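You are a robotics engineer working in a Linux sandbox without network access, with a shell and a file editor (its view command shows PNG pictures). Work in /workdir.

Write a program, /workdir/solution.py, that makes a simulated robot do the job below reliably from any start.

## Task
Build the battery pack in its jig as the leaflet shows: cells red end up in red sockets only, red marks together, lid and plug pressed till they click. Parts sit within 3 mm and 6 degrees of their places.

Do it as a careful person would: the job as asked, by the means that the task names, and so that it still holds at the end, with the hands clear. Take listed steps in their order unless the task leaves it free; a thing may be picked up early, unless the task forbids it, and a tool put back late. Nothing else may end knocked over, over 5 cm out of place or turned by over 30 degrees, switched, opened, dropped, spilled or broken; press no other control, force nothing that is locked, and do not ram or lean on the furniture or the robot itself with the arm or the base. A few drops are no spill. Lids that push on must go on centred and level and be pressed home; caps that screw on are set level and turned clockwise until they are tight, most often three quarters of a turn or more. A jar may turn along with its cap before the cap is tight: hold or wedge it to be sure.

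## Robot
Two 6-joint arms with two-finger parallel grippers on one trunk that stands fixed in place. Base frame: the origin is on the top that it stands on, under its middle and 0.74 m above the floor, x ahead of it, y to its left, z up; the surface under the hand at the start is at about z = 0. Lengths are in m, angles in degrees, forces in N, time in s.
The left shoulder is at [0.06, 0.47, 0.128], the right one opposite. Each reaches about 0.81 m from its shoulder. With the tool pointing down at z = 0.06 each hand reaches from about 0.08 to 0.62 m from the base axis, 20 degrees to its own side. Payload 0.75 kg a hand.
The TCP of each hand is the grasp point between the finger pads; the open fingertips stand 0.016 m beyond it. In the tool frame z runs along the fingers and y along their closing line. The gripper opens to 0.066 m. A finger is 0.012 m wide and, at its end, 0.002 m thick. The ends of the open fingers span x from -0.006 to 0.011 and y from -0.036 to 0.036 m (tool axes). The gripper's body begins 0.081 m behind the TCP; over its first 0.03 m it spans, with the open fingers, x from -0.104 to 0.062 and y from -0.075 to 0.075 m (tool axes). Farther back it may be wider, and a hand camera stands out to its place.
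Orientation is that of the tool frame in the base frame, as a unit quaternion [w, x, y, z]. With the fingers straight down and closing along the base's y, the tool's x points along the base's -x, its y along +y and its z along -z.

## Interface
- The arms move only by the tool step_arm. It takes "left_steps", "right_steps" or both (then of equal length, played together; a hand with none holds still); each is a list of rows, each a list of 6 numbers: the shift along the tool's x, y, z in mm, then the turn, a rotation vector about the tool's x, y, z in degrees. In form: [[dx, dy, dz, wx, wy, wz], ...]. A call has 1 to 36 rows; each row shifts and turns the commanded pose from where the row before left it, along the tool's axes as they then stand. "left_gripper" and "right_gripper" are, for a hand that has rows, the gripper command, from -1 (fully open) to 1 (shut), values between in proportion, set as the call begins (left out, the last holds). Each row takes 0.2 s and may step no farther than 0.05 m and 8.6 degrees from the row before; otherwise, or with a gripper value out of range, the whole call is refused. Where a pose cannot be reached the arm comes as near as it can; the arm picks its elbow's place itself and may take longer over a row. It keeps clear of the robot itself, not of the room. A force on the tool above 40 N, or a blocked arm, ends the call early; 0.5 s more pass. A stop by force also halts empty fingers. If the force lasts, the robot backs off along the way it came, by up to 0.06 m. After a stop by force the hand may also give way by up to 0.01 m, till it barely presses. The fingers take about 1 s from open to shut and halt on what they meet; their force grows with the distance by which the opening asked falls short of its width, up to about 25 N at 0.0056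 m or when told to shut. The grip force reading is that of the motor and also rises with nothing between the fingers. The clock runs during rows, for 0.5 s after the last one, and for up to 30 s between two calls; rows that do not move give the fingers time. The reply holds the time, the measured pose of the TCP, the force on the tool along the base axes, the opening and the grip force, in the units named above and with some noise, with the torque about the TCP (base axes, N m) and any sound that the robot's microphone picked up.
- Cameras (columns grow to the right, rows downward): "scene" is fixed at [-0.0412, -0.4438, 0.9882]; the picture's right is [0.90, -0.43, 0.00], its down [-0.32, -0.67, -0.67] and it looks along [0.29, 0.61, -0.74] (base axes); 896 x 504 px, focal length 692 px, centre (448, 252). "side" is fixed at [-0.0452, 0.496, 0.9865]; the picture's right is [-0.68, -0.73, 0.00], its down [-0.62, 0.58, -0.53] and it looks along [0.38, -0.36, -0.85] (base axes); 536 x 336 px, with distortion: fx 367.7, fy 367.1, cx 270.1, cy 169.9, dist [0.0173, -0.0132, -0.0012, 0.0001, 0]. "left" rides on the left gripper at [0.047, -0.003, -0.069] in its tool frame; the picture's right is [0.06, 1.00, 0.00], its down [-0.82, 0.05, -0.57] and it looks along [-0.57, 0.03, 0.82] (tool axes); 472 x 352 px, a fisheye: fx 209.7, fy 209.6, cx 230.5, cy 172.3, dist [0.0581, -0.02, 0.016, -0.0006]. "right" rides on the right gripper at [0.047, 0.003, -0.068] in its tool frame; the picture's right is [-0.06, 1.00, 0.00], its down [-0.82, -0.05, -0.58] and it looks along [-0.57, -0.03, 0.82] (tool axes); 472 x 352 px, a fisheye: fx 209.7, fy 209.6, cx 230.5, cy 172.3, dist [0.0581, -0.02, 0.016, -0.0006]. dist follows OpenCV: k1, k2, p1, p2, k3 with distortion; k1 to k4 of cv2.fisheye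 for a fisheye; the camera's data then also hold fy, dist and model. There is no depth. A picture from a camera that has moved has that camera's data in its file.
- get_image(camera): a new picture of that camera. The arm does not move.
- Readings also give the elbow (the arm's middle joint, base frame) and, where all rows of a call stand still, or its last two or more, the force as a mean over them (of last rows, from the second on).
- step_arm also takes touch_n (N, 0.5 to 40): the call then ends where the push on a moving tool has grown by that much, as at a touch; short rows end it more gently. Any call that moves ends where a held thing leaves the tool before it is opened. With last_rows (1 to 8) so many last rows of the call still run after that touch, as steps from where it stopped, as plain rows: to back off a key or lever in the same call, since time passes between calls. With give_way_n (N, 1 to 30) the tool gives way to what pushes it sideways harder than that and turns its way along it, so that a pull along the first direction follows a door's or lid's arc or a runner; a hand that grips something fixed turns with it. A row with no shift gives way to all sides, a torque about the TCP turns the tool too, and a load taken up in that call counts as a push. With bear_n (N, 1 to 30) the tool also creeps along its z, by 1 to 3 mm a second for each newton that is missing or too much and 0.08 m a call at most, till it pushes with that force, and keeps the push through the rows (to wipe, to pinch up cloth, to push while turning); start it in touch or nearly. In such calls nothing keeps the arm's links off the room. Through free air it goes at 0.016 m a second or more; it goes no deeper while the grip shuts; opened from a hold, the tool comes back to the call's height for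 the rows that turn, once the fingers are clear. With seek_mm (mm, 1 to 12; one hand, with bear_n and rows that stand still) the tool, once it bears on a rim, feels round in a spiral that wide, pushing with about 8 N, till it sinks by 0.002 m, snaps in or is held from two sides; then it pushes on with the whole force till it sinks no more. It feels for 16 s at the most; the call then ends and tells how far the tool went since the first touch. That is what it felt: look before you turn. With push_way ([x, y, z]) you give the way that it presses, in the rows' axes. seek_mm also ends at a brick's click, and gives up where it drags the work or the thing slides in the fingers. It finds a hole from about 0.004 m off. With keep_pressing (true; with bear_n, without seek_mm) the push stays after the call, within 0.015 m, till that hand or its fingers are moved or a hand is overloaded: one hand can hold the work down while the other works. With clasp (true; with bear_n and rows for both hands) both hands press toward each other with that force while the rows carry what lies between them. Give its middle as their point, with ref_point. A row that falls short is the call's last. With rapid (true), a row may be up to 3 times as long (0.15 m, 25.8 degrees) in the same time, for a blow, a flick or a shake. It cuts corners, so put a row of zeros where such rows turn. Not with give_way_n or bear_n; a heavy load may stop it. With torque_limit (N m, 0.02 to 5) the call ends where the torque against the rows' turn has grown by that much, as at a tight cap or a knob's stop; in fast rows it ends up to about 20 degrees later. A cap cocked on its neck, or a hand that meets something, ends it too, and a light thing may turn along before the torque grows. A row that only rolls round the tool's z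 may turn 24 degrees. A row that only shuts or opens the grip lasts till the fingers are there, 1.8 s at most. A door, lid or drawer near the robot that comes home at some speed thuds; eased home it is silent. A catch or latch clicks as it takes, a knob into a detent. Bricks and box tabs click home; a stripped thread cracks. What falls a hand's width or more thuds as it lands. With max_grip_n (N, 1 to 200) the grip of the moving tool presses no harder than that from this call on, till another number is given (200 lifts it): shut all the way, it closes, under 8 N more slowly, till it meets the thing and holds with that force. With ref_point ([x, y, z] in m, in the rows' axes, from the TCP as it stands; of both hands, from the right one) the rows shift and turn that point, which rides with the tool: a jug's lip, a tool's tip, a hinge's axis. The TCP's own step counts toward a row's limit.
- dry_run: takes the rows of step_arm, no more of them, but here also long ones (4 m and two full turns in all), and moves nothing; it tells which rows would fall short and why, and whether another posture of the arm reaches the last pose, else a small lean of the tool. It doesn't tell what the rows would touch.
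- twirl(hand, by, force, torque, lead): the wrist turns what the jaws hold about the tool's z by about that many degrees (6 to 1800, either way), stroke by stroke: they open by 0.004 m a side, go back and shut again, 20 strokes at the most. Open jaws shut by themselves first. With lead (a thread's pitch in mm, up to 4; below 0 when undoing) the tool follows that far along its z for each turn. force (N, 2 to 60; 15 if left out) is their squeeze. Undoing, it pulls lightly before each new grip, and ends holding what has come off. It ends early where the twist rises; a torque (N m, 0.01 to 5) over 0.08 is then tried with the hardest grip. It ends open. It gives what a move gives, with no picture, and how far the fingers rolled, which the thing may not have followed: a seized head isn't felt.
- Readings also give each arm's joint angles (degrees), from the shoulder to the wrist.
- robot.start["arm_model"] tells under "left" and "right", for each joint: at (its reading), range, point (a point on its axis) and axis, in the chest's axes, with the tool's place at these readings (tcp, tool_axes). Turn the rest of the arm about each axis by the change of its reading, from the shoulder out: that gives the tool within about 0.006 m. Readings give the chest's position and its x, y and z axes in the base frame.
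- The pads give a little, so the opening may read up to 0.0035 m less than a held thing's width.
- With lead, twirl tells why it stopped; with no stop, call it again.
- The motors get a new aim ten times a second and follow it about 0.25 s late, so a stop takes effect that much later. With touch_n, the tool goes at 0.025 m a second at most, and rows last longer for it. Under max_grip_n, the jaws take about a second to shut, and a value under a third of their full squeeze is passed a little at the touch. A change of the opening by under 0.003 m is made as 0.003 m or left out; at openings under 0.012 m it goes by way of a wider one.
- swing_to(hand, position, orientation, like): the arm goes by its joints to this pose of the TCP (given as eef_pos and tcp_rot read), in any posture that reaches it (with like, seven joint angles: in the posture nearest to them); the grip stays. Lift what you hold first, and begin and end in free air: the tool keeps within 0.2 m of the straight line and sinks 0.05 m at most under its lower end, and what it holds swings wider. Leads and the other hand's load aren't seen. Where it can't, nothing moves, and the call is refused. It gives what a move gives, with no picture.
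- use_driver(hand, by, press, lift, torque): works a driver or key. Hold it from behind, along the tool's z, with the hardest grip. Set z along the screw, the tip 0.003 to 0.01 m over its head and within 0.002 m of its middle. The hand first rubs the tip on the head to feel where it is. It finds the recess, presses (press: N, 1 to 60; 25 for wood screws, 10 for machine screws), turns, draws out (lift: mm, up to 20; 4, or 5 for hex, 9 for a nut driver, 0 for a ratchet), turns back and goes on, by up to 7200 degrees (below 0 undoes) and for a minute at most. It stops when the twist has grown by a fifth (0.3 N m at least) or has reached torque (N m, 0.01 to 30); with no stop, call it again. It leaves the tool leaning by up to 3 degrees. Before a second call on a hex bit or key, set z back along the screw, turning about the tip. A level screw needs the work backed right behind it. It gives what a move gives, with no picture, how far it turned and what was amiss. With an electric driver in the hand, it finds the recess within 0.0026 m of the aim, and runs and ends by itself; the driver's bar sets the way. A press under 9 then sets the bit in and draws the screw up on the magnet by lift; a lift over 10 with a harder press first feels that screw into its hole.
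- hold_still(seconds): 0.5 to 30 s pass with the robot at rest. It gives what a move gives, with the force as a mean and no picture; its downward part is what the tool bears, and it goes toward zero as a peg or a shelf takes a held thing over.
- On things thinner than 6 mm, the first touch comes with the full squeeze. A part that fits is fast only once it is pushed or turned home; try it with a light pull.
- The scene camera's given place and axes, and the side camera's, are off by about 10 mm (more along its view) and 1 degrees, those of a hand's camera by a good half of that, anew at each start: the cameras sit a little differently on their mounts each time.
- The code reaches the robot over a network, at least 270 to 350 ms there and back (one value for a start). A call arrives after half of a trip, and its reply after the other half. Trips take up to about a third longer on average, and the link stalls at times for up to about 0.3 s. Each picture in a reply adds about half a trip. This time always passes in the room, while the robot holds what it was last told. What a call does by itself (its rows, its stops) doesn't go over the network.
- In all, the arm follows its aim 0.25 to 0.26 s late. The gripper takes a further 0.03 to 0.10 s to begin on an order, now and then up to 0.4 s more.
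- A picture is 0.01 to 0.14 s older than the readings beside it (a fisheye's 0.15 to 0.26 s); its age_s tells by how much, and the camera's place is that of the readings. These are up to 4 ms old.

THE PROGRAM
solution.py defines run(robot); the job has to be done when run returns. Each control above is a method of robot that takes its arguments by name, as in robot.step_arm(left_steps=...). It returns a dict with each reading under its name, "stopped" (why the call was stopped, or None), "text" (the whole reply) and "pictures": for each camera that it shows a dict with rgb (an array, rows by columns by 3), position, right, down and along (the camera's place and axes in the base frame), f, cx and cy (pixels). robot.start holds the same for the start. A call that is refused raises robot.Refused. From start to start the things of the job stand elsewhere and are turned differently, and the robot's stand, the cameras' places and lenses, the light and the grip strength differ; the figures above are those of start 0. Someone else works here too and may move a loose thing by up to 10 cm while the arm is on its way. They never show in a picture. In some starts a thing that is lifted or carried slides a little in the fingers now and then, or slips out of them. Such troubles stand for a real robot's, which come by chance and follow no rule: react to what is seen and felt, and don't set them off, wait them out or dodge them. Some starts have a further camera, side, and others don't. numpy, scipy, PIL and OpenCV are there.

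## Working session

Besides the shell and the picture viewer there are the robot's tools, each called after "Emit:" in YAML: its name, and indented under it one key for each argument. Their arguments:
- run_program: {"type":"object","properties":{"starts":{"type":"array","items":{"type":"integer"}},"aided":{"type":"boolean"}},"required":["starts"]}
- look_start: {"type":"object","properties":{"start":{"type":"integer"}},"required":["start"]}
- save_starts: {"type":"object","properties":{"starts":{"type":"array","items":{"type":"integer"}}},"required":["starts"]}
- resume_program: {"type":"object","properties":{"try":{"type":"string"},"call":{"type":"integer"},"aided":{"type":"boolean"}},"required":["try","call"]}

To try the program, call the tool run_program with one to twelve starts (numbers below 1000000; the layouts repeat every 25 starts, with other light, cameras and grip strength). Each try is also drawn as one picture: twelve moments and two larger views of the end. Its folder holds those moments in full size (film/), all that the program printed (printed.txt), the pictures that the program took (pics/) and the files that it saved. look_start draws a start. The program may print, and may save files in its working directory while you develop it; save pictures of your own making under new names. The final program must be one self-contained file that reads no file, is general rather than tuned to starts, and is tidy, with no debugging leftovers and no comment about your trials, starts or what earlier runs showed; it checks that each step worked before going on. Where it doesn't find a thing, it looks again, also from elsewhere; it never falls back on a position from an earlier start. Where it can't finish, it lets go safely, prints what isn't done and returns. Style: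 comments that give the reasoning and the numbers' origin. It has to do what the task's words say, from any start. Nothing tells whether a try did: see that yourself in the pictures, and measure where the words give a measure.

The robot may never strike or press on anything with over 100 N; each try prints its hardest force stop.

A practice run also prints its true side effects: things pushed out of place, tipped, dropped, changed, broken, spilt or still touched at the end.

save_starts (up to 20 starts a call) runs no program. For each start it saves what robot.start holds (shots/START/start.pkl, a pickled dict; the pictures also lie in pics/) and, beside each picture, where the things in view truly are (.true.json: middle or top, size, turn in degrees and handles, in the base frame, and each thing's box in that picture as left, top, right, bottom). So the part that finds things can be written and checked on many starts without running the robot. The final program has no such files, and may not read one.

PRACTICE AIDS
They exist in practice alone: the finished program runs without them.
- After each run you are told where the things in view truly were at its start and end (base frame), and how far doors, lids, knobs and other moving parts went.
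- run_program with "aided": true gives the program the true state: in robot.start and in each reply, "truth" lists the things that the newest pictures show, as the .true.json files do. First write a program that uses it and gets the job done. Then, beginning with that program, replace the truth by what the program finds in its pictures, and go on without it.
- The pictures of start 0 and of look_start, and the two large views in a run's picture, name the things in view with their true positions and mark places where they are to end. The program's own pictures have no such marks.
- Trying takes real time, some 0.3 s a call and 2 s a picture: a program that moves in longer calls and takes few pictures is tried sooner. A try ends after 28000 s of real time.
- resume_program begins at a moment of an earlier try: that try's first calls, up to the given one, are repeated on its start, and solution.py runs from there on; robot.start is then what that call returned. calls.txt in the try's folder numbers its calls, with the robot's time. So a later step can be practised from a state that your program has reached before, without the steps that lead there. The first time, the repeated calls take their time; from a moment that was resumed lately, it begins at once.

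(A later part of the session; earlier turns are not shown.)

```bash
cd /workdir && sed -n 192,262p src/g_job.py
```

```text
    # ------------------------------------------------------------ moving about

    def obstacles(self, *but):
        return [(t.shape, t.T) for t in self.fixed + self.things if t not in but]

    def carried(self, T):
        """The hand at this pose, and what it holds."""
        return [(hand_shape(FULL_OPENING), T)] + ([(self.held.shape, T @ self.in_hand)] if self.held else [])

    def lifted(self, T):
        """The pose raised above everything: by 12 mm, and by 14 more with a load, which may slide down."""
        margin = 0.026 if self.held else 0.012
        floor = max([TRAVEL] + [highest(t.shape, t.T) + margin for t in self.things + self.unsure if t is not self.held])
        return shifted(T, Z * max(0, floor - min(lowest(*part) for part in self.carried(T))))

    def expect(self, done):
        if not done:
            raise Trouble(self.arm.stop)

    def rise(self):
        goal = self.lifted(self.arm.tool)
        if goal[2, 3] > self.arm.tool[2, 3] + 3 * MM:
            self.expect(self.arm.line(goal))

    def travel(self, T):
        """Straight up, then over everything to T (or above it), pulling in where the leaflet is near."""
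        self.rise()
        a, b = self.arm.q, self.arm.joints(self.lifted(T))

        def path(share, pull):
            return self.lifted(self.arm.true(swept(a, b, share, pull)))

        def room(pull):
            return min(gap(*part, thing.shape, thing.T) for share in np.linspace(0.1, 0.9, 9)
                       for part in self.carried(path(share, pull)) for thing in self.fixed)

        pull = next((pull for pull in (0, 0.04, -0.04, 0.08, 0.12) if room(pull) > 0.012), 0)
        self.expect(self.arm.follow(lambda share: self.arm.joints(path(share, pull)), 0.04))

    # ------------------------------------------------------------ taking and putting

    def grasp_for(self, thing, grasps, without=None):
        """The best grasp and its cost, mindful of those that failed while the thing lay here."""
        failed = [tool for place, tool in self.failed if norm(place - thing.middle) < 0.006]
        return best_grasp(thing, grasps, self.obstacles(thing, without), failed)

    def pick(self, thing, grasp):
        """Look from above and again from close by, since the thing may have been moved; then take it."""
        arm, way = self.arm, way_out(thing.T @ grasp.T, grasp.opening, (thing.shape, thing.T))
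        self.failed.append((thing.middle, thing.T @ grasp.T))  # till it proves good
        self.travel(shifted(thing.T @ grasp.T, way * 0.03 + Z * 0.02))
        before = thing.T
        if not self.refit(thing, [self.look()], spread(4, 1, 1, 4)) or norm((thing.T - before)[:3, 3]) > 0.008:
            raise Trouble(f"the {thing.name} is not where it was")
        self.expect(arm.line(shifted(thing.T @ grasp.T, way * 0.03)))
        if not self.refit(thing, [self.look()], spread(2, 0.7, 0.7, 2), (5, 3, 2, 2)):
            raise Trouble(f"the {thing.name} is not where it was")
        if grasp.opening < FULL_OPENING:
            arm.grip(grasp.opening)
        goal = thing.T @ grasp.T
        arm.settle(shifted(goal, way * 0.03), PINCH, close=0.8 * MM)
        if not arm.lower(goal):
            raise Trouble(arm.stop or f"a finger met something beside the {thing.name}")
        arm.grip(0)
        # Closing has brought the thing to the middle between the fingers.
        self.in_hand = inv(arm.tool) @ thing.T
        self.in_hand = self.gripped = shifted(self.in_hand, -Y * apply(self.in_hand @ grasp.T, PINCH)[1])
        self.held, self.grasp, self.origin, self.unsure = thing, grasp, thing.T, []
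        if not self.holding():
            raise Trouble(f"the fingers did not close on the {thing.name}")
        if not grasp.detours:
```

```bash
cd /workdir && cat src/b_arm.py src/d_parts.py
```

```text
# ---------------------------------------------------------------- moving the arm

class Trouble(Exception):
    """A step didn't work out; it may be tried again after a new look."""


def pose_in(reply, side):
    w, x, y, z = reply[side + "_tcp_rot"]
    return pose(Rotation.from_quat([x, y, z, w]).as_matrix(), reply[side + "_eef_pos"])


def rows_along(poses):
    steps = [log6(inv(a) @ b) for a, b in zip(poses, poses[1:])]
    return [[float(v) for v in np.r_[s[:3] / MM, s[3:] / DEG]] for s in steps]


def between(A, B, share):
    step = log6(inv(A) @ B)
    return A @ exp6(step * share)


def swept(a, b, share, pull=0.0):
    """Joints part way from a to b; the wrist's height and distance change evenly, less a pull inward."""
    q = a + (b - a) * share
    wa, wb = wrist_of(fk(a)), wrist_of(fk(b))
    radius = norm(wa[:2]) * (1 - share) + norm(wb[:2]) * share - pull * np.sin(np.pi * share)
    lean = q[1] + q[2] + q[4]
    q[1], q[2] = bend(radius, wa[2] * (1 - share) + wb[2] * share)
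    q[4] = lean - q[1] - q[2]
    return q


# The hand camera's nominal place and axes in the tool frame, from the robot's description.
MOUNT = pose(Rotation.from_matrix([[0.0603, -0.817, -0.574], [0.998, 0.0493, 0.0348],
                                   [0.0, -0.575, 0.818]]).as_matrix(), (0.0472, -0.0029, -0.0685))
FULL_OPENING = 66
STILL = [0.0] * 6
# How far a joint trails its aim, measured over many moves: by friction, which grows with the
# joint's load in N m, and by sag under that load.
FRICTION = np.array([0.12, 0.15, 0.15, 0.15, 0.16, 0.22]) * DEG
FRICTION_PER_LOAD = 0.07 * DEG
SAG_PER_LOAD = np.array([0, 0.12, 0.1, 0.1, 0.1, 0]) * DEG
# A joint that breaks loose lands about this far from where it was sent.
JUMP = np.array([0.04, 0.04, 0.04, 0.1, 0.1, 0.1]) * DEG


class Arm:
    """The left arm. Poses are true ones, once offset, flex and mount have been calibrated."""

    def __init__(self, robot):
        self.robot = robot
        self.offset, self.flex, self.mount = np.zeros(6), np.zeros(6), MOUNT
        self.way, self.bias = np.zeros(6), np.zeros(6)
        self.clicked = self.dropped = False
        self.take(robot.start)
        self.aim, self.moves = self.q + self.lag(self.q, 0), 1

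    def take(self, reply):
        self.reply = reply
        self.q = ik(pose_in(reply, "left"))
        self.opening = reply["left_opening"]
        self.stop = (reply["stopped"] or "").partition(";")[0].rpartition(": ")[2]
        if not self.stop and "out of reach" in reply["text"]:
            self.stop = "the pose is out of reach"
        self.dropped |= "left the tool" in self.stop
        self.listen(reply)

    def listen(self, reply):
        heard = reply["text"].partition("heard:")[2].partition("\n")[0]
        self.clicked |= "snap" in heard or "click" in heard

    def true(self, q):
        return fk(q + self.offset + self.flex * weight_torques(q))

    @property
    def tool(self):
        return self.true(self.q)

    def joints(self, T):
        q = ik(T) - self.offset
        return q - self.flex * weight_torques(q)

    def lag(self, q, way):
        load = weight_torques(q)
        return (FRICTION + FRICTION_PER_LOAD * np.abs(load)) * way - SAG_PER_LOAD * load

    def call(self, rows, aim, **options):
        """One step_arm that ends at this aim; False if it stopped or fell short. The aim is then the tool's pose."""
        try:
            self.take(self.robot.step_arm(left_steps=rows, **options))
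        except self.robot.Refused as refusal:
            raise Trouble(f"a move was refused: {refusal}") from refusal
        self.aim = aim.copy()
        if self.stop or "bear_n" in options:
            self.aim, self.moves, self.bias = self.q.copy(), 1, -self.lag(self.q, self.way)
        return not self.stop

    def play(self, aims):
        """Go through these joint aims. step_arm takes 36 rows of 50 mm and 8.6 degrees at most."""
        path = []
        for a, b in zip([self.aim, *aims], aims):
            step = log6(inv(fk(a)) @ fk(b))
            count = 1 + int(max(norm(step[:3]) / 0.048, norm(step[3:]) / (8.2 * DEG)))
            path.extend(np.linspace(a, b, count + 1)[1:])
        parts = [path[k:k + 36] for k in range(0, len(path), 36)]
        return all(self.call(rows_along([fk(q) for q in [self.aim, *part]]), part[-1]) for part in parts)

    def follow(self, curve, step, touching=False):
        """Move the joints along curve(0..1), eased in and out, with their lag fed forward.

        What the model of the lag misses in free air holds for the next degree or two. Over long
        moves its mean is an error in the aim itself, which is only known from summing up rows.
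        """
        probe = [fk(curve(s)) for s in np.linspace(0, 1, 9)]
        moves = np.array([log6(inv(a) @ b) for a, b in zip(probe, probe[1:])])
        need = 8 * max(norm(moves[:, :3]).max() / step, norm(moves[:, 3:]).max() / (6 * DEG))
        count = int(np.ceil(need + 0.3)) + (2 if need > 2 else 0)
        pace = np.minimum(1, np.minimum(np.arange(count) + 1, count - np.arange(count)) / 3)
        start, extreme, aims = self.q, self.q.copy(), []
        for share in np.cumsum(pace) / pace.sum():
            q = curve(share)
            turned = np.abs(q - extreme) > 0.04 * DEG
            self.way[turned] = np.sign(q - extreme)[turned]
            extreme[turned] = q[turned]
            bias = self.bias * np.exp(-np.abs(q - start) / (2 * DEG))
            aims.append(q + self.lag(q, self.way) + bias)
        self.bias = bias
        done = self.play(aims + [aims[-1]])
        if done and not touching:
            if np.abs(self.q - start).max() > 8 * DEG:
                self.moves = min(self.moves + 1, 10)
                self.aim -= (self.aim - self.q - self.lag(self.q, self.way)) / self.moves
            self.bias = self.aim - self.q - self.lag(self.q, self.way)
        return done

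    def line(self, T, step=0.02, touching=False):
        here = self.tool
        return self.follow(lambda share: self.joints(between(here, T, share)), step, touching)

    def lower(self, T):
        """Go down to T in steps of 7 mm at most; False where the tool stays behind, as on something.

        The arm gives 1 mm to 1.5 N, so this feels a touch at some 5 to 15 N. The force reading
        can't do that: friction alone swings it by 10 N.
        """
        here = self.tool
        count = int(np.ceil(max(here[2, 3] - T[2, 3], MM) / 0.007))
        for k in range(count):
            goal = between(here, T, (k + 1) / count)
            if not self.line(goal, 0.004, touching=True) or self.tool[2, 3] > goal[2, 3] + 3.5 * MM:
                return False
        return True

    def settle(self, T, point, close=0.6 * MM, tries=4):
        """Bring a point of the tool frame to where T has it, stirring as few joints as will do."""
        goal = self.joints(T)
        for _ in range(tries):
            tool, points, axes = chain(self.q)
            effect = np.c_[np.cross(axes, apply(tool, point) - points) * [1, 1, 0.3], axes * [0.02, 0.02, 0.05]]
            error = goal - self.q
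            if norm(error @ effect) < close:
                break
            options = []
            for use in map(np.array, list(itertools.product((False, True), repeat=6))[1:]):
                step = np.zeros(6)
                step[use] = np.linalg.lstsq(effect[use].T, error @ effect, rcond=None)[0]
                noise = norm(effect) * JUMP * use
                options.append((norm((error - step) @ effect) ** 2 + noise @ noise + 1e-4 * step @ step, step))
            step = np.clip(min(options, key=lambda option: option[0])[1], -2 * DEG, 2 * DEG)
            way = np.where(step != 0, np.sign(step), self.way)
            aim = self.aim + step + 0.8 * (self.lag(self.q, way) - self.lag(self.q, self.way))
            self.way = way
            self.play([aim, aim])
        self.bias = self.aim - self.q - self.lag(self.q, self.way)

    def seek(self, radius, force):
        """Bear straight down and feel round, so many mm wide, till what is held sinks in."""
        self.call([STILL] * 3, self.aim, bear_n=force, seek_mm=radius, push_way=[float(v) for v in -self.tool[2, :3]])

    def grip(self, opening):
        """Open to so many mm; 0 shuts with the full force."""
        self.dropped = False
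        self.call([STILL], self.aim, left_gripper=1 - 2 * opening / FULL_OPENING)

    def snap(self):
        reply = self.robot.get_image(camera="left")
        self.listen(reply)
        data = reply["pictures"]["left"]
        axes = np.array([data["right"], data["down"], data["along"]]).T
        self.q = ik(pose(Rotation.from_matrix(axes).as_matrix(), data["position"]) @ inv(MOUNT))
        return data


def park_right_arm(robot):
    """The left arm does the whole job; the right one only has to be out of its way."""
    here = pose_in(robot.start, "right")
    if here[1, 3] > -0.3:
        away = pose(here[:3, :3], (0.32, -0.42, max(here[2, 3], 0.24)))
        robot.step_arm(right_steps=rows_along([between(here, away, s) for s in np.linspace(0, 1, 25)]))
# ---------------------------------------------------------------- the parts

# All sizes are in mm, fitted to close pictures. A part's +x is the end with the red mark. Lower
# edges look about 2 mm higher than they are, and the models follow the look.
SOCKETS = [(25 * i, 12.3 * j, (i != 0) == (j == -1)) for i in (0, -1, 1) for j in (-1, 1)]  # x, y, red
STAND_HOLES = [(24 * j, 52 * i) for i in (-1, 0, 1) for j in (-1, 1)]
LID_SOCKET_X = -11.9

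JIG = Shape([box(0, 0, 0, 8, 84.5, 54.5, "cream"), rod(72, 0, 8, 8.2, 6.5, "red"),
             *walls(0, 59.7, 35.3, 5, 8, 16.5, "cream")])
BASE = Shape([box(0, 0, 1.9, 8.6, 53.8, 29.3, "dark"), box(0, 0, 8.6, 30.8, 50.35, 25.83, "dark"),
              *[rod(x, y, 30.8, 30.9, 12.9, "red") for x, y, red in SOCKETS if red],
              *[rod(x, y, 30.8, 31, *((9.6, "maroon") if red else (10.7, "black"))) for x, y, red in SOCKETS],
              rod(43.55, 0, 30.8, 78.9, 4.3, "red"), rod(43.55, 0, 78.9, 85.8, 2.75, "red"),
              rod(-43.55, 0, 30.8, 78.9, 4.3, "dark"), rod(-43.55, 0, 78.9, 85.8, 2.75, "dark")])
CASING = Shape(walls(0, 54.07, 29.6, 3.4, 1.8, 70.3, "yellow"))
LID = Shape([box(0, 0, 1.2, 12.8, 54, 29.4, "grey"), box(31.2, 0, 12.8, 13, 5.4, 27.6, "red"),
             rod(43.55, 0, 12.8, 13, 2.9, "black"), rod(-43.55, 0, 12.8, 13, 2.9, "black"),
             *walls(LID_SOCKET_X, 11.36, 7.59, 3.2, 12.8, 20.1, "orange"),
             box(LID_SOCKET_X, 0, 12.8, 13, 8.15, 4.4, "dark")])
# A cell and the plug have their origin in their middle, and +z toward the red end.
CELL = Shape([rod(0, 0, -35, 23.5, 10.4, "cyan"), rod(0, 0, 23.5, 34.5, 10.5, "red"),
              rod(0, 0, 34.5, 34.7, 4.1, "steel"), rod(0, 0, -35.2, -35, 8.5, "steel")])
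PLUG = Shape([box(0, 0, -15, -0.3, 7.95, 3.95, "orange"), box(0, 0, -0.3, 15, 10.95, 6.95, "red")], bevel=1.4)
CELL_STAND = Shape([box(0, 0, 1, 22, 48.2, 78.2, "white"),
                    *[rod(x, y, 22, 22.2, 11.3, "grey") for x, y in STAND_HOLES]])
PLUG_STAND = Shape([box(0, 0, 0, 5.5, 24.9, 19.9, "white"), *walls(0, 11.7, 7.9, 2.6, 5.5, 14, "white"),
                    box(0, 0, 5.5, 5.7, 9.1, 5.3, "grey")])
# Things that are only to be kept clear of.
LEAFLET = Shape([box(10, 0, 0, 330, 10, 215, "white")])
ARM_FOOT = Shape([rod(0, 0, 0, 12, 102, "black"), rod(0, 0, 12, 85, 70, "black"), rod(0, 0, 85, 165, 55, "black")])
CAMERA_POLE = Shape([rod(0, 0, 0, 60, 55, "black"), rod(0, 0, 60, 500, 35, "black")])
```

```bash
cd /workdir && cat src/a_geom.py src/e_find.py
```

```text
import contextlib
import functools
import itertools

import cv2
import numpy as np
from scipy.optimize import least_squares
from scipy.spatial.transform import Rotation

MM, DEG = 1e-3, np.pi / 180
X, Y, Z = np.eye(3)


# ---------------------------------------------------------------- rigid motions (4 x 4 matrices)

def pose(R=None, p=(0, 0, 0)):
    T = np.eye(4)
    T[:3, 3] = p
    if R is not None:
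        T[:3, :3] = R
    return T


def inv(T):
    return pose(T[:3, :3].T, -T[:3, :3].T @ T[:3, 3])


def rot(v):
    return cv2.Rodrigues(np.asarray(v, float))[0]


def exp6(x):
    return pose(rot(x[3:6]), x[:3])


def log6(T):
    return np.r_[T[:3, 3], Rotation.from_matrix(T[:3, :3]).as_rotvec()]


def angle_between(A, B):
    return norm(log6(inv(A) @ B)[3:])


def apply(T, points):
    return points @ T[:3, :3].T + T[:3, 3]


def flat(x, y, z, yaw):
    return pose(rot(Z * yaw), (x, y, z))


def shifted(T, by):
    return pose(p=by) @ T


def heading(T):
    return np.arctan2(T[1, 0], T[0, 0])


def wrap(angle):
    return (angle + np.pi) % (2 * np.pi) - np.pi


def norm(v):
    return np.linalg.norm(v, axis=-1)


def hand(yaw, pitch=0.0, roll=0.0):
    """Tool axes with the fingers down and the camera looking toward the heading yaw.

    A positive pitch swings the fingertips forward, so that the camera's side goes down.
    """
    return rot(Z * yaw) @ rot(-Y * pitch) @ rot(X * roll) @ np.diag([-1.0, 1.0, -1.0])


# ---------------------------------------------------------------- kinematics of the left arm

# Link lengths and joint ranges as robot.start["arm_model"] gives them.
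SHOULDER = np.array([0.06, 0.47, 0.128])
UPPER_ARM = np.array([0.06, 0.0, 0.3])
FOREARM, HAND = 0.3, 0.1997
JOINT_MIN = np.array([-175, -104, 2, -175, -105, -175]) * DEG
JOINT_MAX = np.array([175, 70, 178, 175, 126, 175]) * DEG


def chain(q):
    """The tool's pose, and a point on and the direction of each joint's axis."""
    R1 = rot(Z * q[0])
    elbow = SHOULDER + R1 @ rot(Y * q[1]) @ UPPER_ARM
    R3 = R1 @ rot(Y * (q[1] + q[2]))
    wrist = elbow + FOREARM * R3[:, 2]
    R5 = R3 @ rot(Z * q[3]) @ rot(Y * q[4])
    tool = pose(R5 @ rot(Z * q[5]), wrist + HAND * R5[:, 2])
    points = np.array([SHOULDER, SHOULDER, elbow, wrist, wrist, wrist])
    return tool, points, np.array([Z, R1[:, 1], R1[:, 1], R3[:, 2], R5[:, 1], R5[:, 2]])


def fk(q):
    return chain(q)[0]


def bend(radius, height):
    """Shoulder and elbow angle that put the wrist at this place in the arm's plane, elbow up."""
    upper, span = norm(UPPER_ARM), np.hypot(radius, height)
    cosine = (upper ** 2 + span ** 2 - FOREARM ** 2) / (2 * upper * span)
    lean = np.arctan2(radius, height) - np.arccos(np.clip(cosine, -1, 1))
    shoulder = lean - np.arctan2(UPPER_ARM[0], UPPER_ARM[2])
    forearm = np.arctan2(radius - upper * np.sin(lean), height - upper * np.cos(lean))
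    return shoulder, forearm - shoulder


def wrist_of(T):
    return T[:3, 3] - HAND * T[:3, 2] - SHOULDER


def ik(T):
    w = wrist_of(T)
    waist = np.arctan2(w[1], w[0])
    shoulder, elbow = bend(np.hypot(w[0], w[1]), w[2])
    M = (rot(Z * waist) @ rot(Y * (shoulder + elbow))).T @ T[:3, :3]
    return np.array([waist, shoulder, elbow, np.arctan2(M[1, 2], M[0, 2]),
                     np.arccos(np.clip(M[2, 2], -1, 1)), np.arctan2(M[2, 1], -M[2, 0])])


def weight_torques(q):
    """Each joint's load in N m, with 0.9 kg guessed for upper arm, forearm and hand each."""
    tool, points, axes = chain(q)
    centres = [(1, (points[1] + points[2]) / 2), (2, 0.4 * points[2] + 0.6 * points[3]),
               (5, points[3] + 0.085 * tool[:3, 2] - 0.008 * tool[:3, 0])]
    torques = np.zeros(6)
    for last, centre in centres:
        lever = centre - points[:last + 1]
        torques[:last + 1] += 8.8 * (axes[:last + 1, 1] * lever[:, 0] - axes[:last + 1, 0] * lever[:, 1])
    return torques
# ---------------------------------------------------------------- finding things

GRID = 2 * MM


def patch(half_x, half_y, step, x=0):
    xs, ys = (np.linspace(-h, h, max(1, round(2 * h / step) + 1)) for h in (half_x, half_y))
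    return np.array([(x + a, b) for a in xs for b in ys])


def frame(half_x, half_y, step):
    points = patch(half_x, half_y, step)
    return points[(np.abs(points) >= [half_x, half_y]).any(1)]


def ring(radius, count, x=0, y=0):
    a = np.arange(count) * 2 * np.pi / count
    return np.c_[x + radius * np.cos(a), y + radius * np.sin(a)]


class Chart:
    """The views' tints, laid on level planes and averaged: they agree only where a surface truly is."""

    def __init__(self, views, table, low, high):
        self.views, self.planes = views, {}
        self.tints = [np.dstack([tints(view, table), np.ones_like(view.clear)]) * view.clear[..., None]
                      for view in views]
        self.places = np.stack(np.meshgrid(*(np.arange(a, b, GRID) for a, b in zip(low, high)), indexing="ij"), -1)

    def plane(self, height):
        """Each tint's share at every place so many mm up; a view counts the more the steeper it looks."""
        if height not in self.planes:
            points = np.dstack([self.places, np.full(self.places.shape[:2], height * MM)])
            total = np.zeros((*points.shape[:2], len(TINTS) + 1), np.float32)
            for view, shades in zip(self.views, self.tints):
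                eye = view.camera[:3, 3]
                near = np.ix_(*(np.abs(axis - at) < 0.35 for axis, at in zip((points[:, 0, 0], points[0, :, 1]), eye)))
                if points[near].size:
                    steepness = np.maximum(eye[2] - height * MM, 0) / norm(eye - points[near])
                    total[near] += sample(shades, view.pixels(points[near])) * steepness[..., None] ** 6
            self.planes[height] = total[..., :-1] / (total[..., -1:] + 0.005)
        return self.planes[height]

    def map(self, names, height):
        return np.minimum(sum(self.plane(height)[..., TINTS.index(name)] for name in names.split()), 1)

    def search(self, pattern, yaws, count, apart, level=0):
        """The best places for a pattern of (tint, height, weight, points), as (score, x, y, yaw)."""
        rows, columns = self.places.shape[:2]
        margin = int(max(norm(points).max() for *_, points in pattern) * MM / GRID) + 1
        padded = [np.pad(self.map(tint, height + level), margin) for tint, height, _, _ in pattern]
        best, turn, found = np.full((rows, columns), -9.0), np.zeros((rows, columns)), []
        for yaw in yaws:
            score = np.zeros((rows, columns), np.float32)
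            for plane, (_, _, weight, points) in zip(padded, pattern):
                cells = np.round(points @ rot(Z * yaw)[:2, :2].T * MM / GRID).astype(int) + margin
                score += weight / len(points) * sum(plane[i:i + rows, j:j + columns] for i, j in cells)
            turn[score > best] = yaw
            best = np.maximum(best, score)
        for _ in range(count):
            at = np.unravel_index(best.argmax(), best.shape)
            found.append((float(best[at]), *self.places[at], turn[at]))
            best[norm(self.places - self.places[at]) < apart] = -9
        return found


def turns(step, span=360):
    return np.arange(0, span, step) * DEG


def discs(places, radius, count):
    return np.vstack([ring(radius, count, x, y) for x, y in places])


class Kind:
    """A thing in one way of resting: its model, its pose over its spot on the table, and its look.

    The pattern lists (tints, height in mm, weight, points in mm); a perfect match scores 1.
    """

    def __init__(self, name, shape, pattern, yaws, rest=np.eye(4), doubt=spread(4, 2, 1, 8), least=0.4):
        self.name, self.shape, self.pattern, self.yaws = name, shape, pattern, yaws
        self.rest, self.least = rest, least
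        axes = np.abs(rest[:3, :3].T)
        self.doubt = np.r_[axes @ doubt[:3], axes @ doubt[3:]]


def tipped(shape, turn_deg):
    """The pose of a shape that has fallen over by this rotation vector, with its middle over the spot."""
    T = pose(rot(turn_deg * DEG))
    return shifted(T, -np.r_[apply(T, shape.middle)[:2], lowest(shape, T) - MM])


ON_ITS_SIDE = rot(Y * np.pi / 2) @ rot(Z * np.pi / 2)
RED_SOCKETS = [(x, y) for x, y, red in SOCKETS if red]
BLACK_SOCKETS = [(x, y) for x, y, red in SOCKETS if not red]
THE_JIG = Kind("jig", JIG, [("pale", 8, 0.8, frame(78, 48, 20)), ("pale", 8, -0.6, frame(93, 63, 25)),
                            ("red", 8, 0.2, ring(3, 4, 72))], turns(10))
KINDS = [
    Kind("cell stand", CELL_STAND, [("pale", 22, 1, frame(42, 72, 20)), ("pale", 22, -0.6, frame(56, 86, 20)),
                                    ("pale", 22, -0.3, discs(STAND_HOLES, 4, 3))], turns(6, 180), least=0.3),
    Kind("plug stand", PLUG_STAND, [("pale", 6, 1, frame(20, 15, 10)), ("pale", 6, -1, frame(33, 28, 12))],
         turns(10, 180)),
    Kind("base", BASE, [("dark pale", 31, 0.4, frame(46, 22, 14)), ("red", 31, 0.4, discs(RED_SOCKETS, 11, 6)),
                        ("red", 31, -0.3, discs(BLACK_SOCKETS, 7, 3)), ("red", 66, 0.2, ring(0, 1, 43.5)),
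                        ("mat", 31, -0.4, patch(44, 20, 20))], turns(8)),
    Kind("casing", CASING, [("yellow", 62, 0.3, frame(52, 28, 13)), ("yellow", 35, 0.4, frame(52, 28, 13)),
                            ("yellow", 8, 0.3, frame(52, 28, 13)), ("yellow", 70, -0.4, frame(62, 38, 15))],
         turns(6, 180)),
    Kind("lid", LID, [("dark pale", 13, 0.4, frame(48, 24, 16)), ("red", 13, 0.3, patch(0, 22, 11, 31)),
                      ("yellow", 20, 0.3, frame(10, 6, 6) + [LID_SOCKET_X, 0]),
                      ("dark red", 13, -0.3, frame(61, 36, 20))], turns(8)),
    Kind("cell", CELL, [("red", 70, 0.6, ring(7.5, 8)), ("cyan red", 36, 0.4, ring(5, 4)),
                        ("red", 70, -0.5, ring(17, 10))], turns(360), pose(p=Z * 0.036), spread(4, 3, 1, 1)),
    Kind("cell", CELL, [("cyan", 36, 0.6, ring(6, 6)), ("pale dark", 74, 0.4, ring(4, 6)),
                        ("cyan", 74, -0.4, ring(17, 10)), ("red", 70, -1, ring(7.5, 8))],
         turns(360), pose(rot(X * np.pi), Z * 0.039), spread(4, 3, 1, 1), least=0.3),
    Kind("cell", CELL, [("cyan", 12, 0.6, patch(24, 5, 8, -6)), ("red", 12, 0.4, patch(2, 5, 4, 29)),
                        ("cyan red", 12, -0.6, frame(43, 18, 12))],
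         turns(10), pose(ON_ITS_SIDE, Z * 0.0105), spread(4, 5, 6, 8)),
    # The plug lies on its broad or its narrow side, or leans on something between the two.
    *[Kind("plug", PLUG, [("red", top, 0.5, patch(4, half, 4, 7)), ("yellow", top - 2, 0.5, patch(4, half - 3, 4, -7)),
                          ("red yellow", top - 1, -0.5, frame(22, half + 11, 9))],
           turns(15), pose(ON_ITS_SIDE @ rot(Z * roll * DEG), Z * (top - 8) * MM), spread(4, 5, 12, 12))
      for roll, top, half in ((0, 16, 7), (90, 20, 5), (45, 20, 7), (-45, 20, 7))],
]
# How else a part may lie after a fall. The casing's upper face may be glaring pale, and the
# base's flange props it up by 9 degrees.
FALLEN = [
    Kind("casing", CASING, [("yellow pale", 59, 1, patch(48, 29, 12)), ("yellow pale", 59, -0.5, frame(62, 43, 15))],
         turns(8, 180), tipped(CASING, X * 90), spread(4, 3, 3, 8), least=0.3),
    Kind("casing", CASING, [("yellow pale", 108, 1, patch(29, 24, 12)), ("yellow pale", 108, -0.5, frame(43, 38, 15))],
         turns(8, 180), tipped(CASING, Y * 90), spread(4, 3, 3, 8), least=0.3),
    *[Kind("base", BASE, [("dark", 55, 0.6, patch(46, 8, 8) + [0, 24 * side]), ("dark", 55, -0.4, patch(30, 8, 8) - [0, 20 * side]),
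                          ("red", 24, 0.4, patch(0, 14, 7, 43.5) - [0, 18 * side])],
           turns(8), tipped(BASE, X * 99 * side), spread(4, 3, 5, 8), least=0.3) for side in (1, -1)],
]
# Heights in mm that it may land on: mat, jig, cell stand, base, cells or casing, lid.
LEVELS = (0, 8, 22, 39, 86, 99)
WANTED = {"cell stand": 1, "plug stand": 1, "base": 1, "casing": 1, "lid": 1, "cell": 6, "plug": 1}
BENCH = (0.0, -0.2), (0.7, 0.56)
# The leaflet's board is 420 mm wide and leans back by 36 degrees from its foot.
LEAFLET_PATTERN = [("pale", 8, 0.5, patch(0, 205, 10, 6)), ("mat", 8, -0.5, patch(0, 205, 10, 6)),
                   ("mat", 0, 0.5, patch(0, 205, 10, -6))]
LEAFLET_LEAN = pose(rot(Y * 36 * DEG))


class Thing:
    def __init__(self, name, shape, T):
        self.name, self.shape, self.T = name, shape, T

    @property
    def middle(self):
        return apply(self.T, self.shape.middle)


def neighbours(things, T, but=None, within=0.15):
    return [(t.shape, t.T) for t in things if t is not but and norm(t.middle - T[:3, 3]) < within]


def best_views(views, point, count):
    """The views that show the point, nearest first."""
    showing = [view for view in views if sample(view.clear, view.pixels(point[None]))[0] > 0.5]
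    return sorted(showing, key=lambda view: norm(view.camera[:3, 3] - point))[:count]


def label_ink(T, views):
    """The edges of a lying casing don't tell its foot, but its label does: the first line is
    38 mm long and 44 mm from the foot. This is how much darker that stretch is than its row."""
    x = np.linspace(-38, 38, 39)
    row = apply(T, np.c_[x, np.full(39, 29.6 * np.sign(T[2, 1])), np.full(39, 44)] * MM)
    shades = [sample(v.rgb, v.pixels(row)).sum(1) for v in views if sample(v.clear, v.pixels(row)).min() > 0.5]
    return sum(shade[np.abs(x) > 22].mean() - shade[np.abs(x) < 17].mean() for shade in shades)


def detect(chart, kinds, count, known, level=0):
    """Up to count things of these kinds: places with the right colours where the edges fit, too.

    Above the mat a thing must rest on a known one, and it may well lean.
    """
    found = []
    for kind in kinds:
        for score, x, y, yaw in chart.search(kind.pattern, kind.yaws, WANTED[kind.name] + 2, 0.02, level):
            T = flat(x, y, level * MM, yaw) @ kind.rest
            if score > kind.least and (not level or any(gap(kind.shape, T, t.shape, t.T) < 0.01 for t in known)):
                views = best_views(chart.views, apply(T, kind.shape.middle), 4)
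                fit = track(kind.shape, T, views, kind.doubt * (3 if level else 1), neighbours(known, T))
                if kind.shape is CASING and abs(fit.T[2, 1]) > 0.8:
                    fit.T = max((fit.T, fit.T @ pose(rot(Y * np.pi), Z * 0.072)), key=lambda T: label_ink(T, views))
                if fit.quality > 0.45:
                    found.append((score + fit.quality, Thing(kind.name, kind.shape, fit.T)))
    chosen = []
    for _, thing in sorted(found, key=lambda f: -f[0]):
        if len(chosen) < count and all(overlap(thing, other) < 0.25 for other in known + chosen):
            chosen.append(thing)
    return chosen


def overlap(thing, other):
    """The share of a thing's edges that lie in or on another thing."""
    return np.mean(other.shape.distance(apply(inv(other.T) @ thing.T, thing.shape.sparse)) < 1 * MM) \
        if thing.name != "cell" or other.name != "cell stand" else 0


# ---------------------------------------------------------------- calibration

def fit_fingers(views):
    """Where the open fingers lie before the camera. Their edges stay put in a mean of many pictures."""
    view, image = views[0], np.mean([v.contrast for v in views], axis=0)
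    lines = [(segment(*(np.array(ends) * MM + Y * view.opening / 2) * [1, side, 1], count), side)
             for side in (-1, 1) for *ends, count in FINGER_EDGES]
    points = np.vstack([line[0] for line, _ in lines])
    tangents = np.vstack([line[1] * -side for line, side in lines])
    brighter = np.tile([60.0, 0, 0], (len(points), 1))

    def edges(T):
        pixels = view.project(apply(T, points))
        along = view.project(apply(T, points + tangents * MM)) - pixels
        return pixels, along[:, ::-1] * [1, -1] / norm(along)[:, None]

    def sharpness(T):
        pixels, normal = edges(T)
        return np.minimum(sample(image, pixels + 3 * normal) - sample(image, pixels - 3 * normal), 30)[:, 0].sum()

    def measure(T, reach):
        pixels, normal = edges(T)
        return edge_slopes(view, T, points, normal), *find_edges(image, pixels, normal, brighter, reach)

    # The camera may sit 10 mm beside its nominal place and 20 mm before or behind it.
    shifts = [(x, y, z) for x in range(-10, 11, 2) for y in range(-10, 11, 2) for z in range(-20, 21, 4)]
    T = max((shifted(inv(MOUNT), np.array(shift) * MM) for shift in shifts), key=sharpness)
    return refine(measure, T, spread(10, 10, 2, 3), (10, 6, 4, 3, 2, 2))


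def calibrate(arm, sightings, fingers, jig):
    """Solve for joint offsets, flex and camera mount so that all sightings show one and the same jig.

    The waist's offset only turns the whole scene and is left at zero. Returns the jig's pose
    and how far off each sighting remains.
    """
    scale = np.r_[0.05, 0.05, 0.3, [0.015] * 3, [0.03] * 3, 0.03, 0.03, 0.07, 0.05, 0.05, 0.01, 0.01, 0.05, 0.05, 0.02]
    floor = np.diag(spread(0.2, 0.2, 0.06, 0.06) ** 2)

    def whiten(fit):
        return np.linalg.cholesky(np.linalg.inv(np.linalg.inv(fit.information + np.eye(6)) + floor)).T

    def errors(z):
        x = z * scale
        arm.mount, arm.offset, arm.flex = MOUNT @ exp6(x[3:9]), np.r_[0, x[9:14]], np.r_[0, x[14:18], 0]
        place = jig @ flat(x[0], x[1], 0, x[2])
        return place, [log6(inv(pose(fit.T[:3, :3], fit.T[:3, 3] * (1 + x[18]))) @ inv(arm.true(q) @ arm.mount) @ place)
                       for q, fit in sightings] + [log6(inv(fingers.T) @ inv(arm.mount))]

    weights = [whiten(fit) for _, fit in sightings] + [whiten(fingers)]
    best = least_squares(lambda z: np.r_[np.concatenate([w @ e for w, e in zip(weights, errors(z)[1])]), z],
                         np.zeros(len(scale)), loss="soft_l1", f_scale=2, max_nfev=30)
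    place, left = errors(best.x)
    return place, np.array([norm(w @ e) for w, e in zip(weights, left)]), best.x * scale
```

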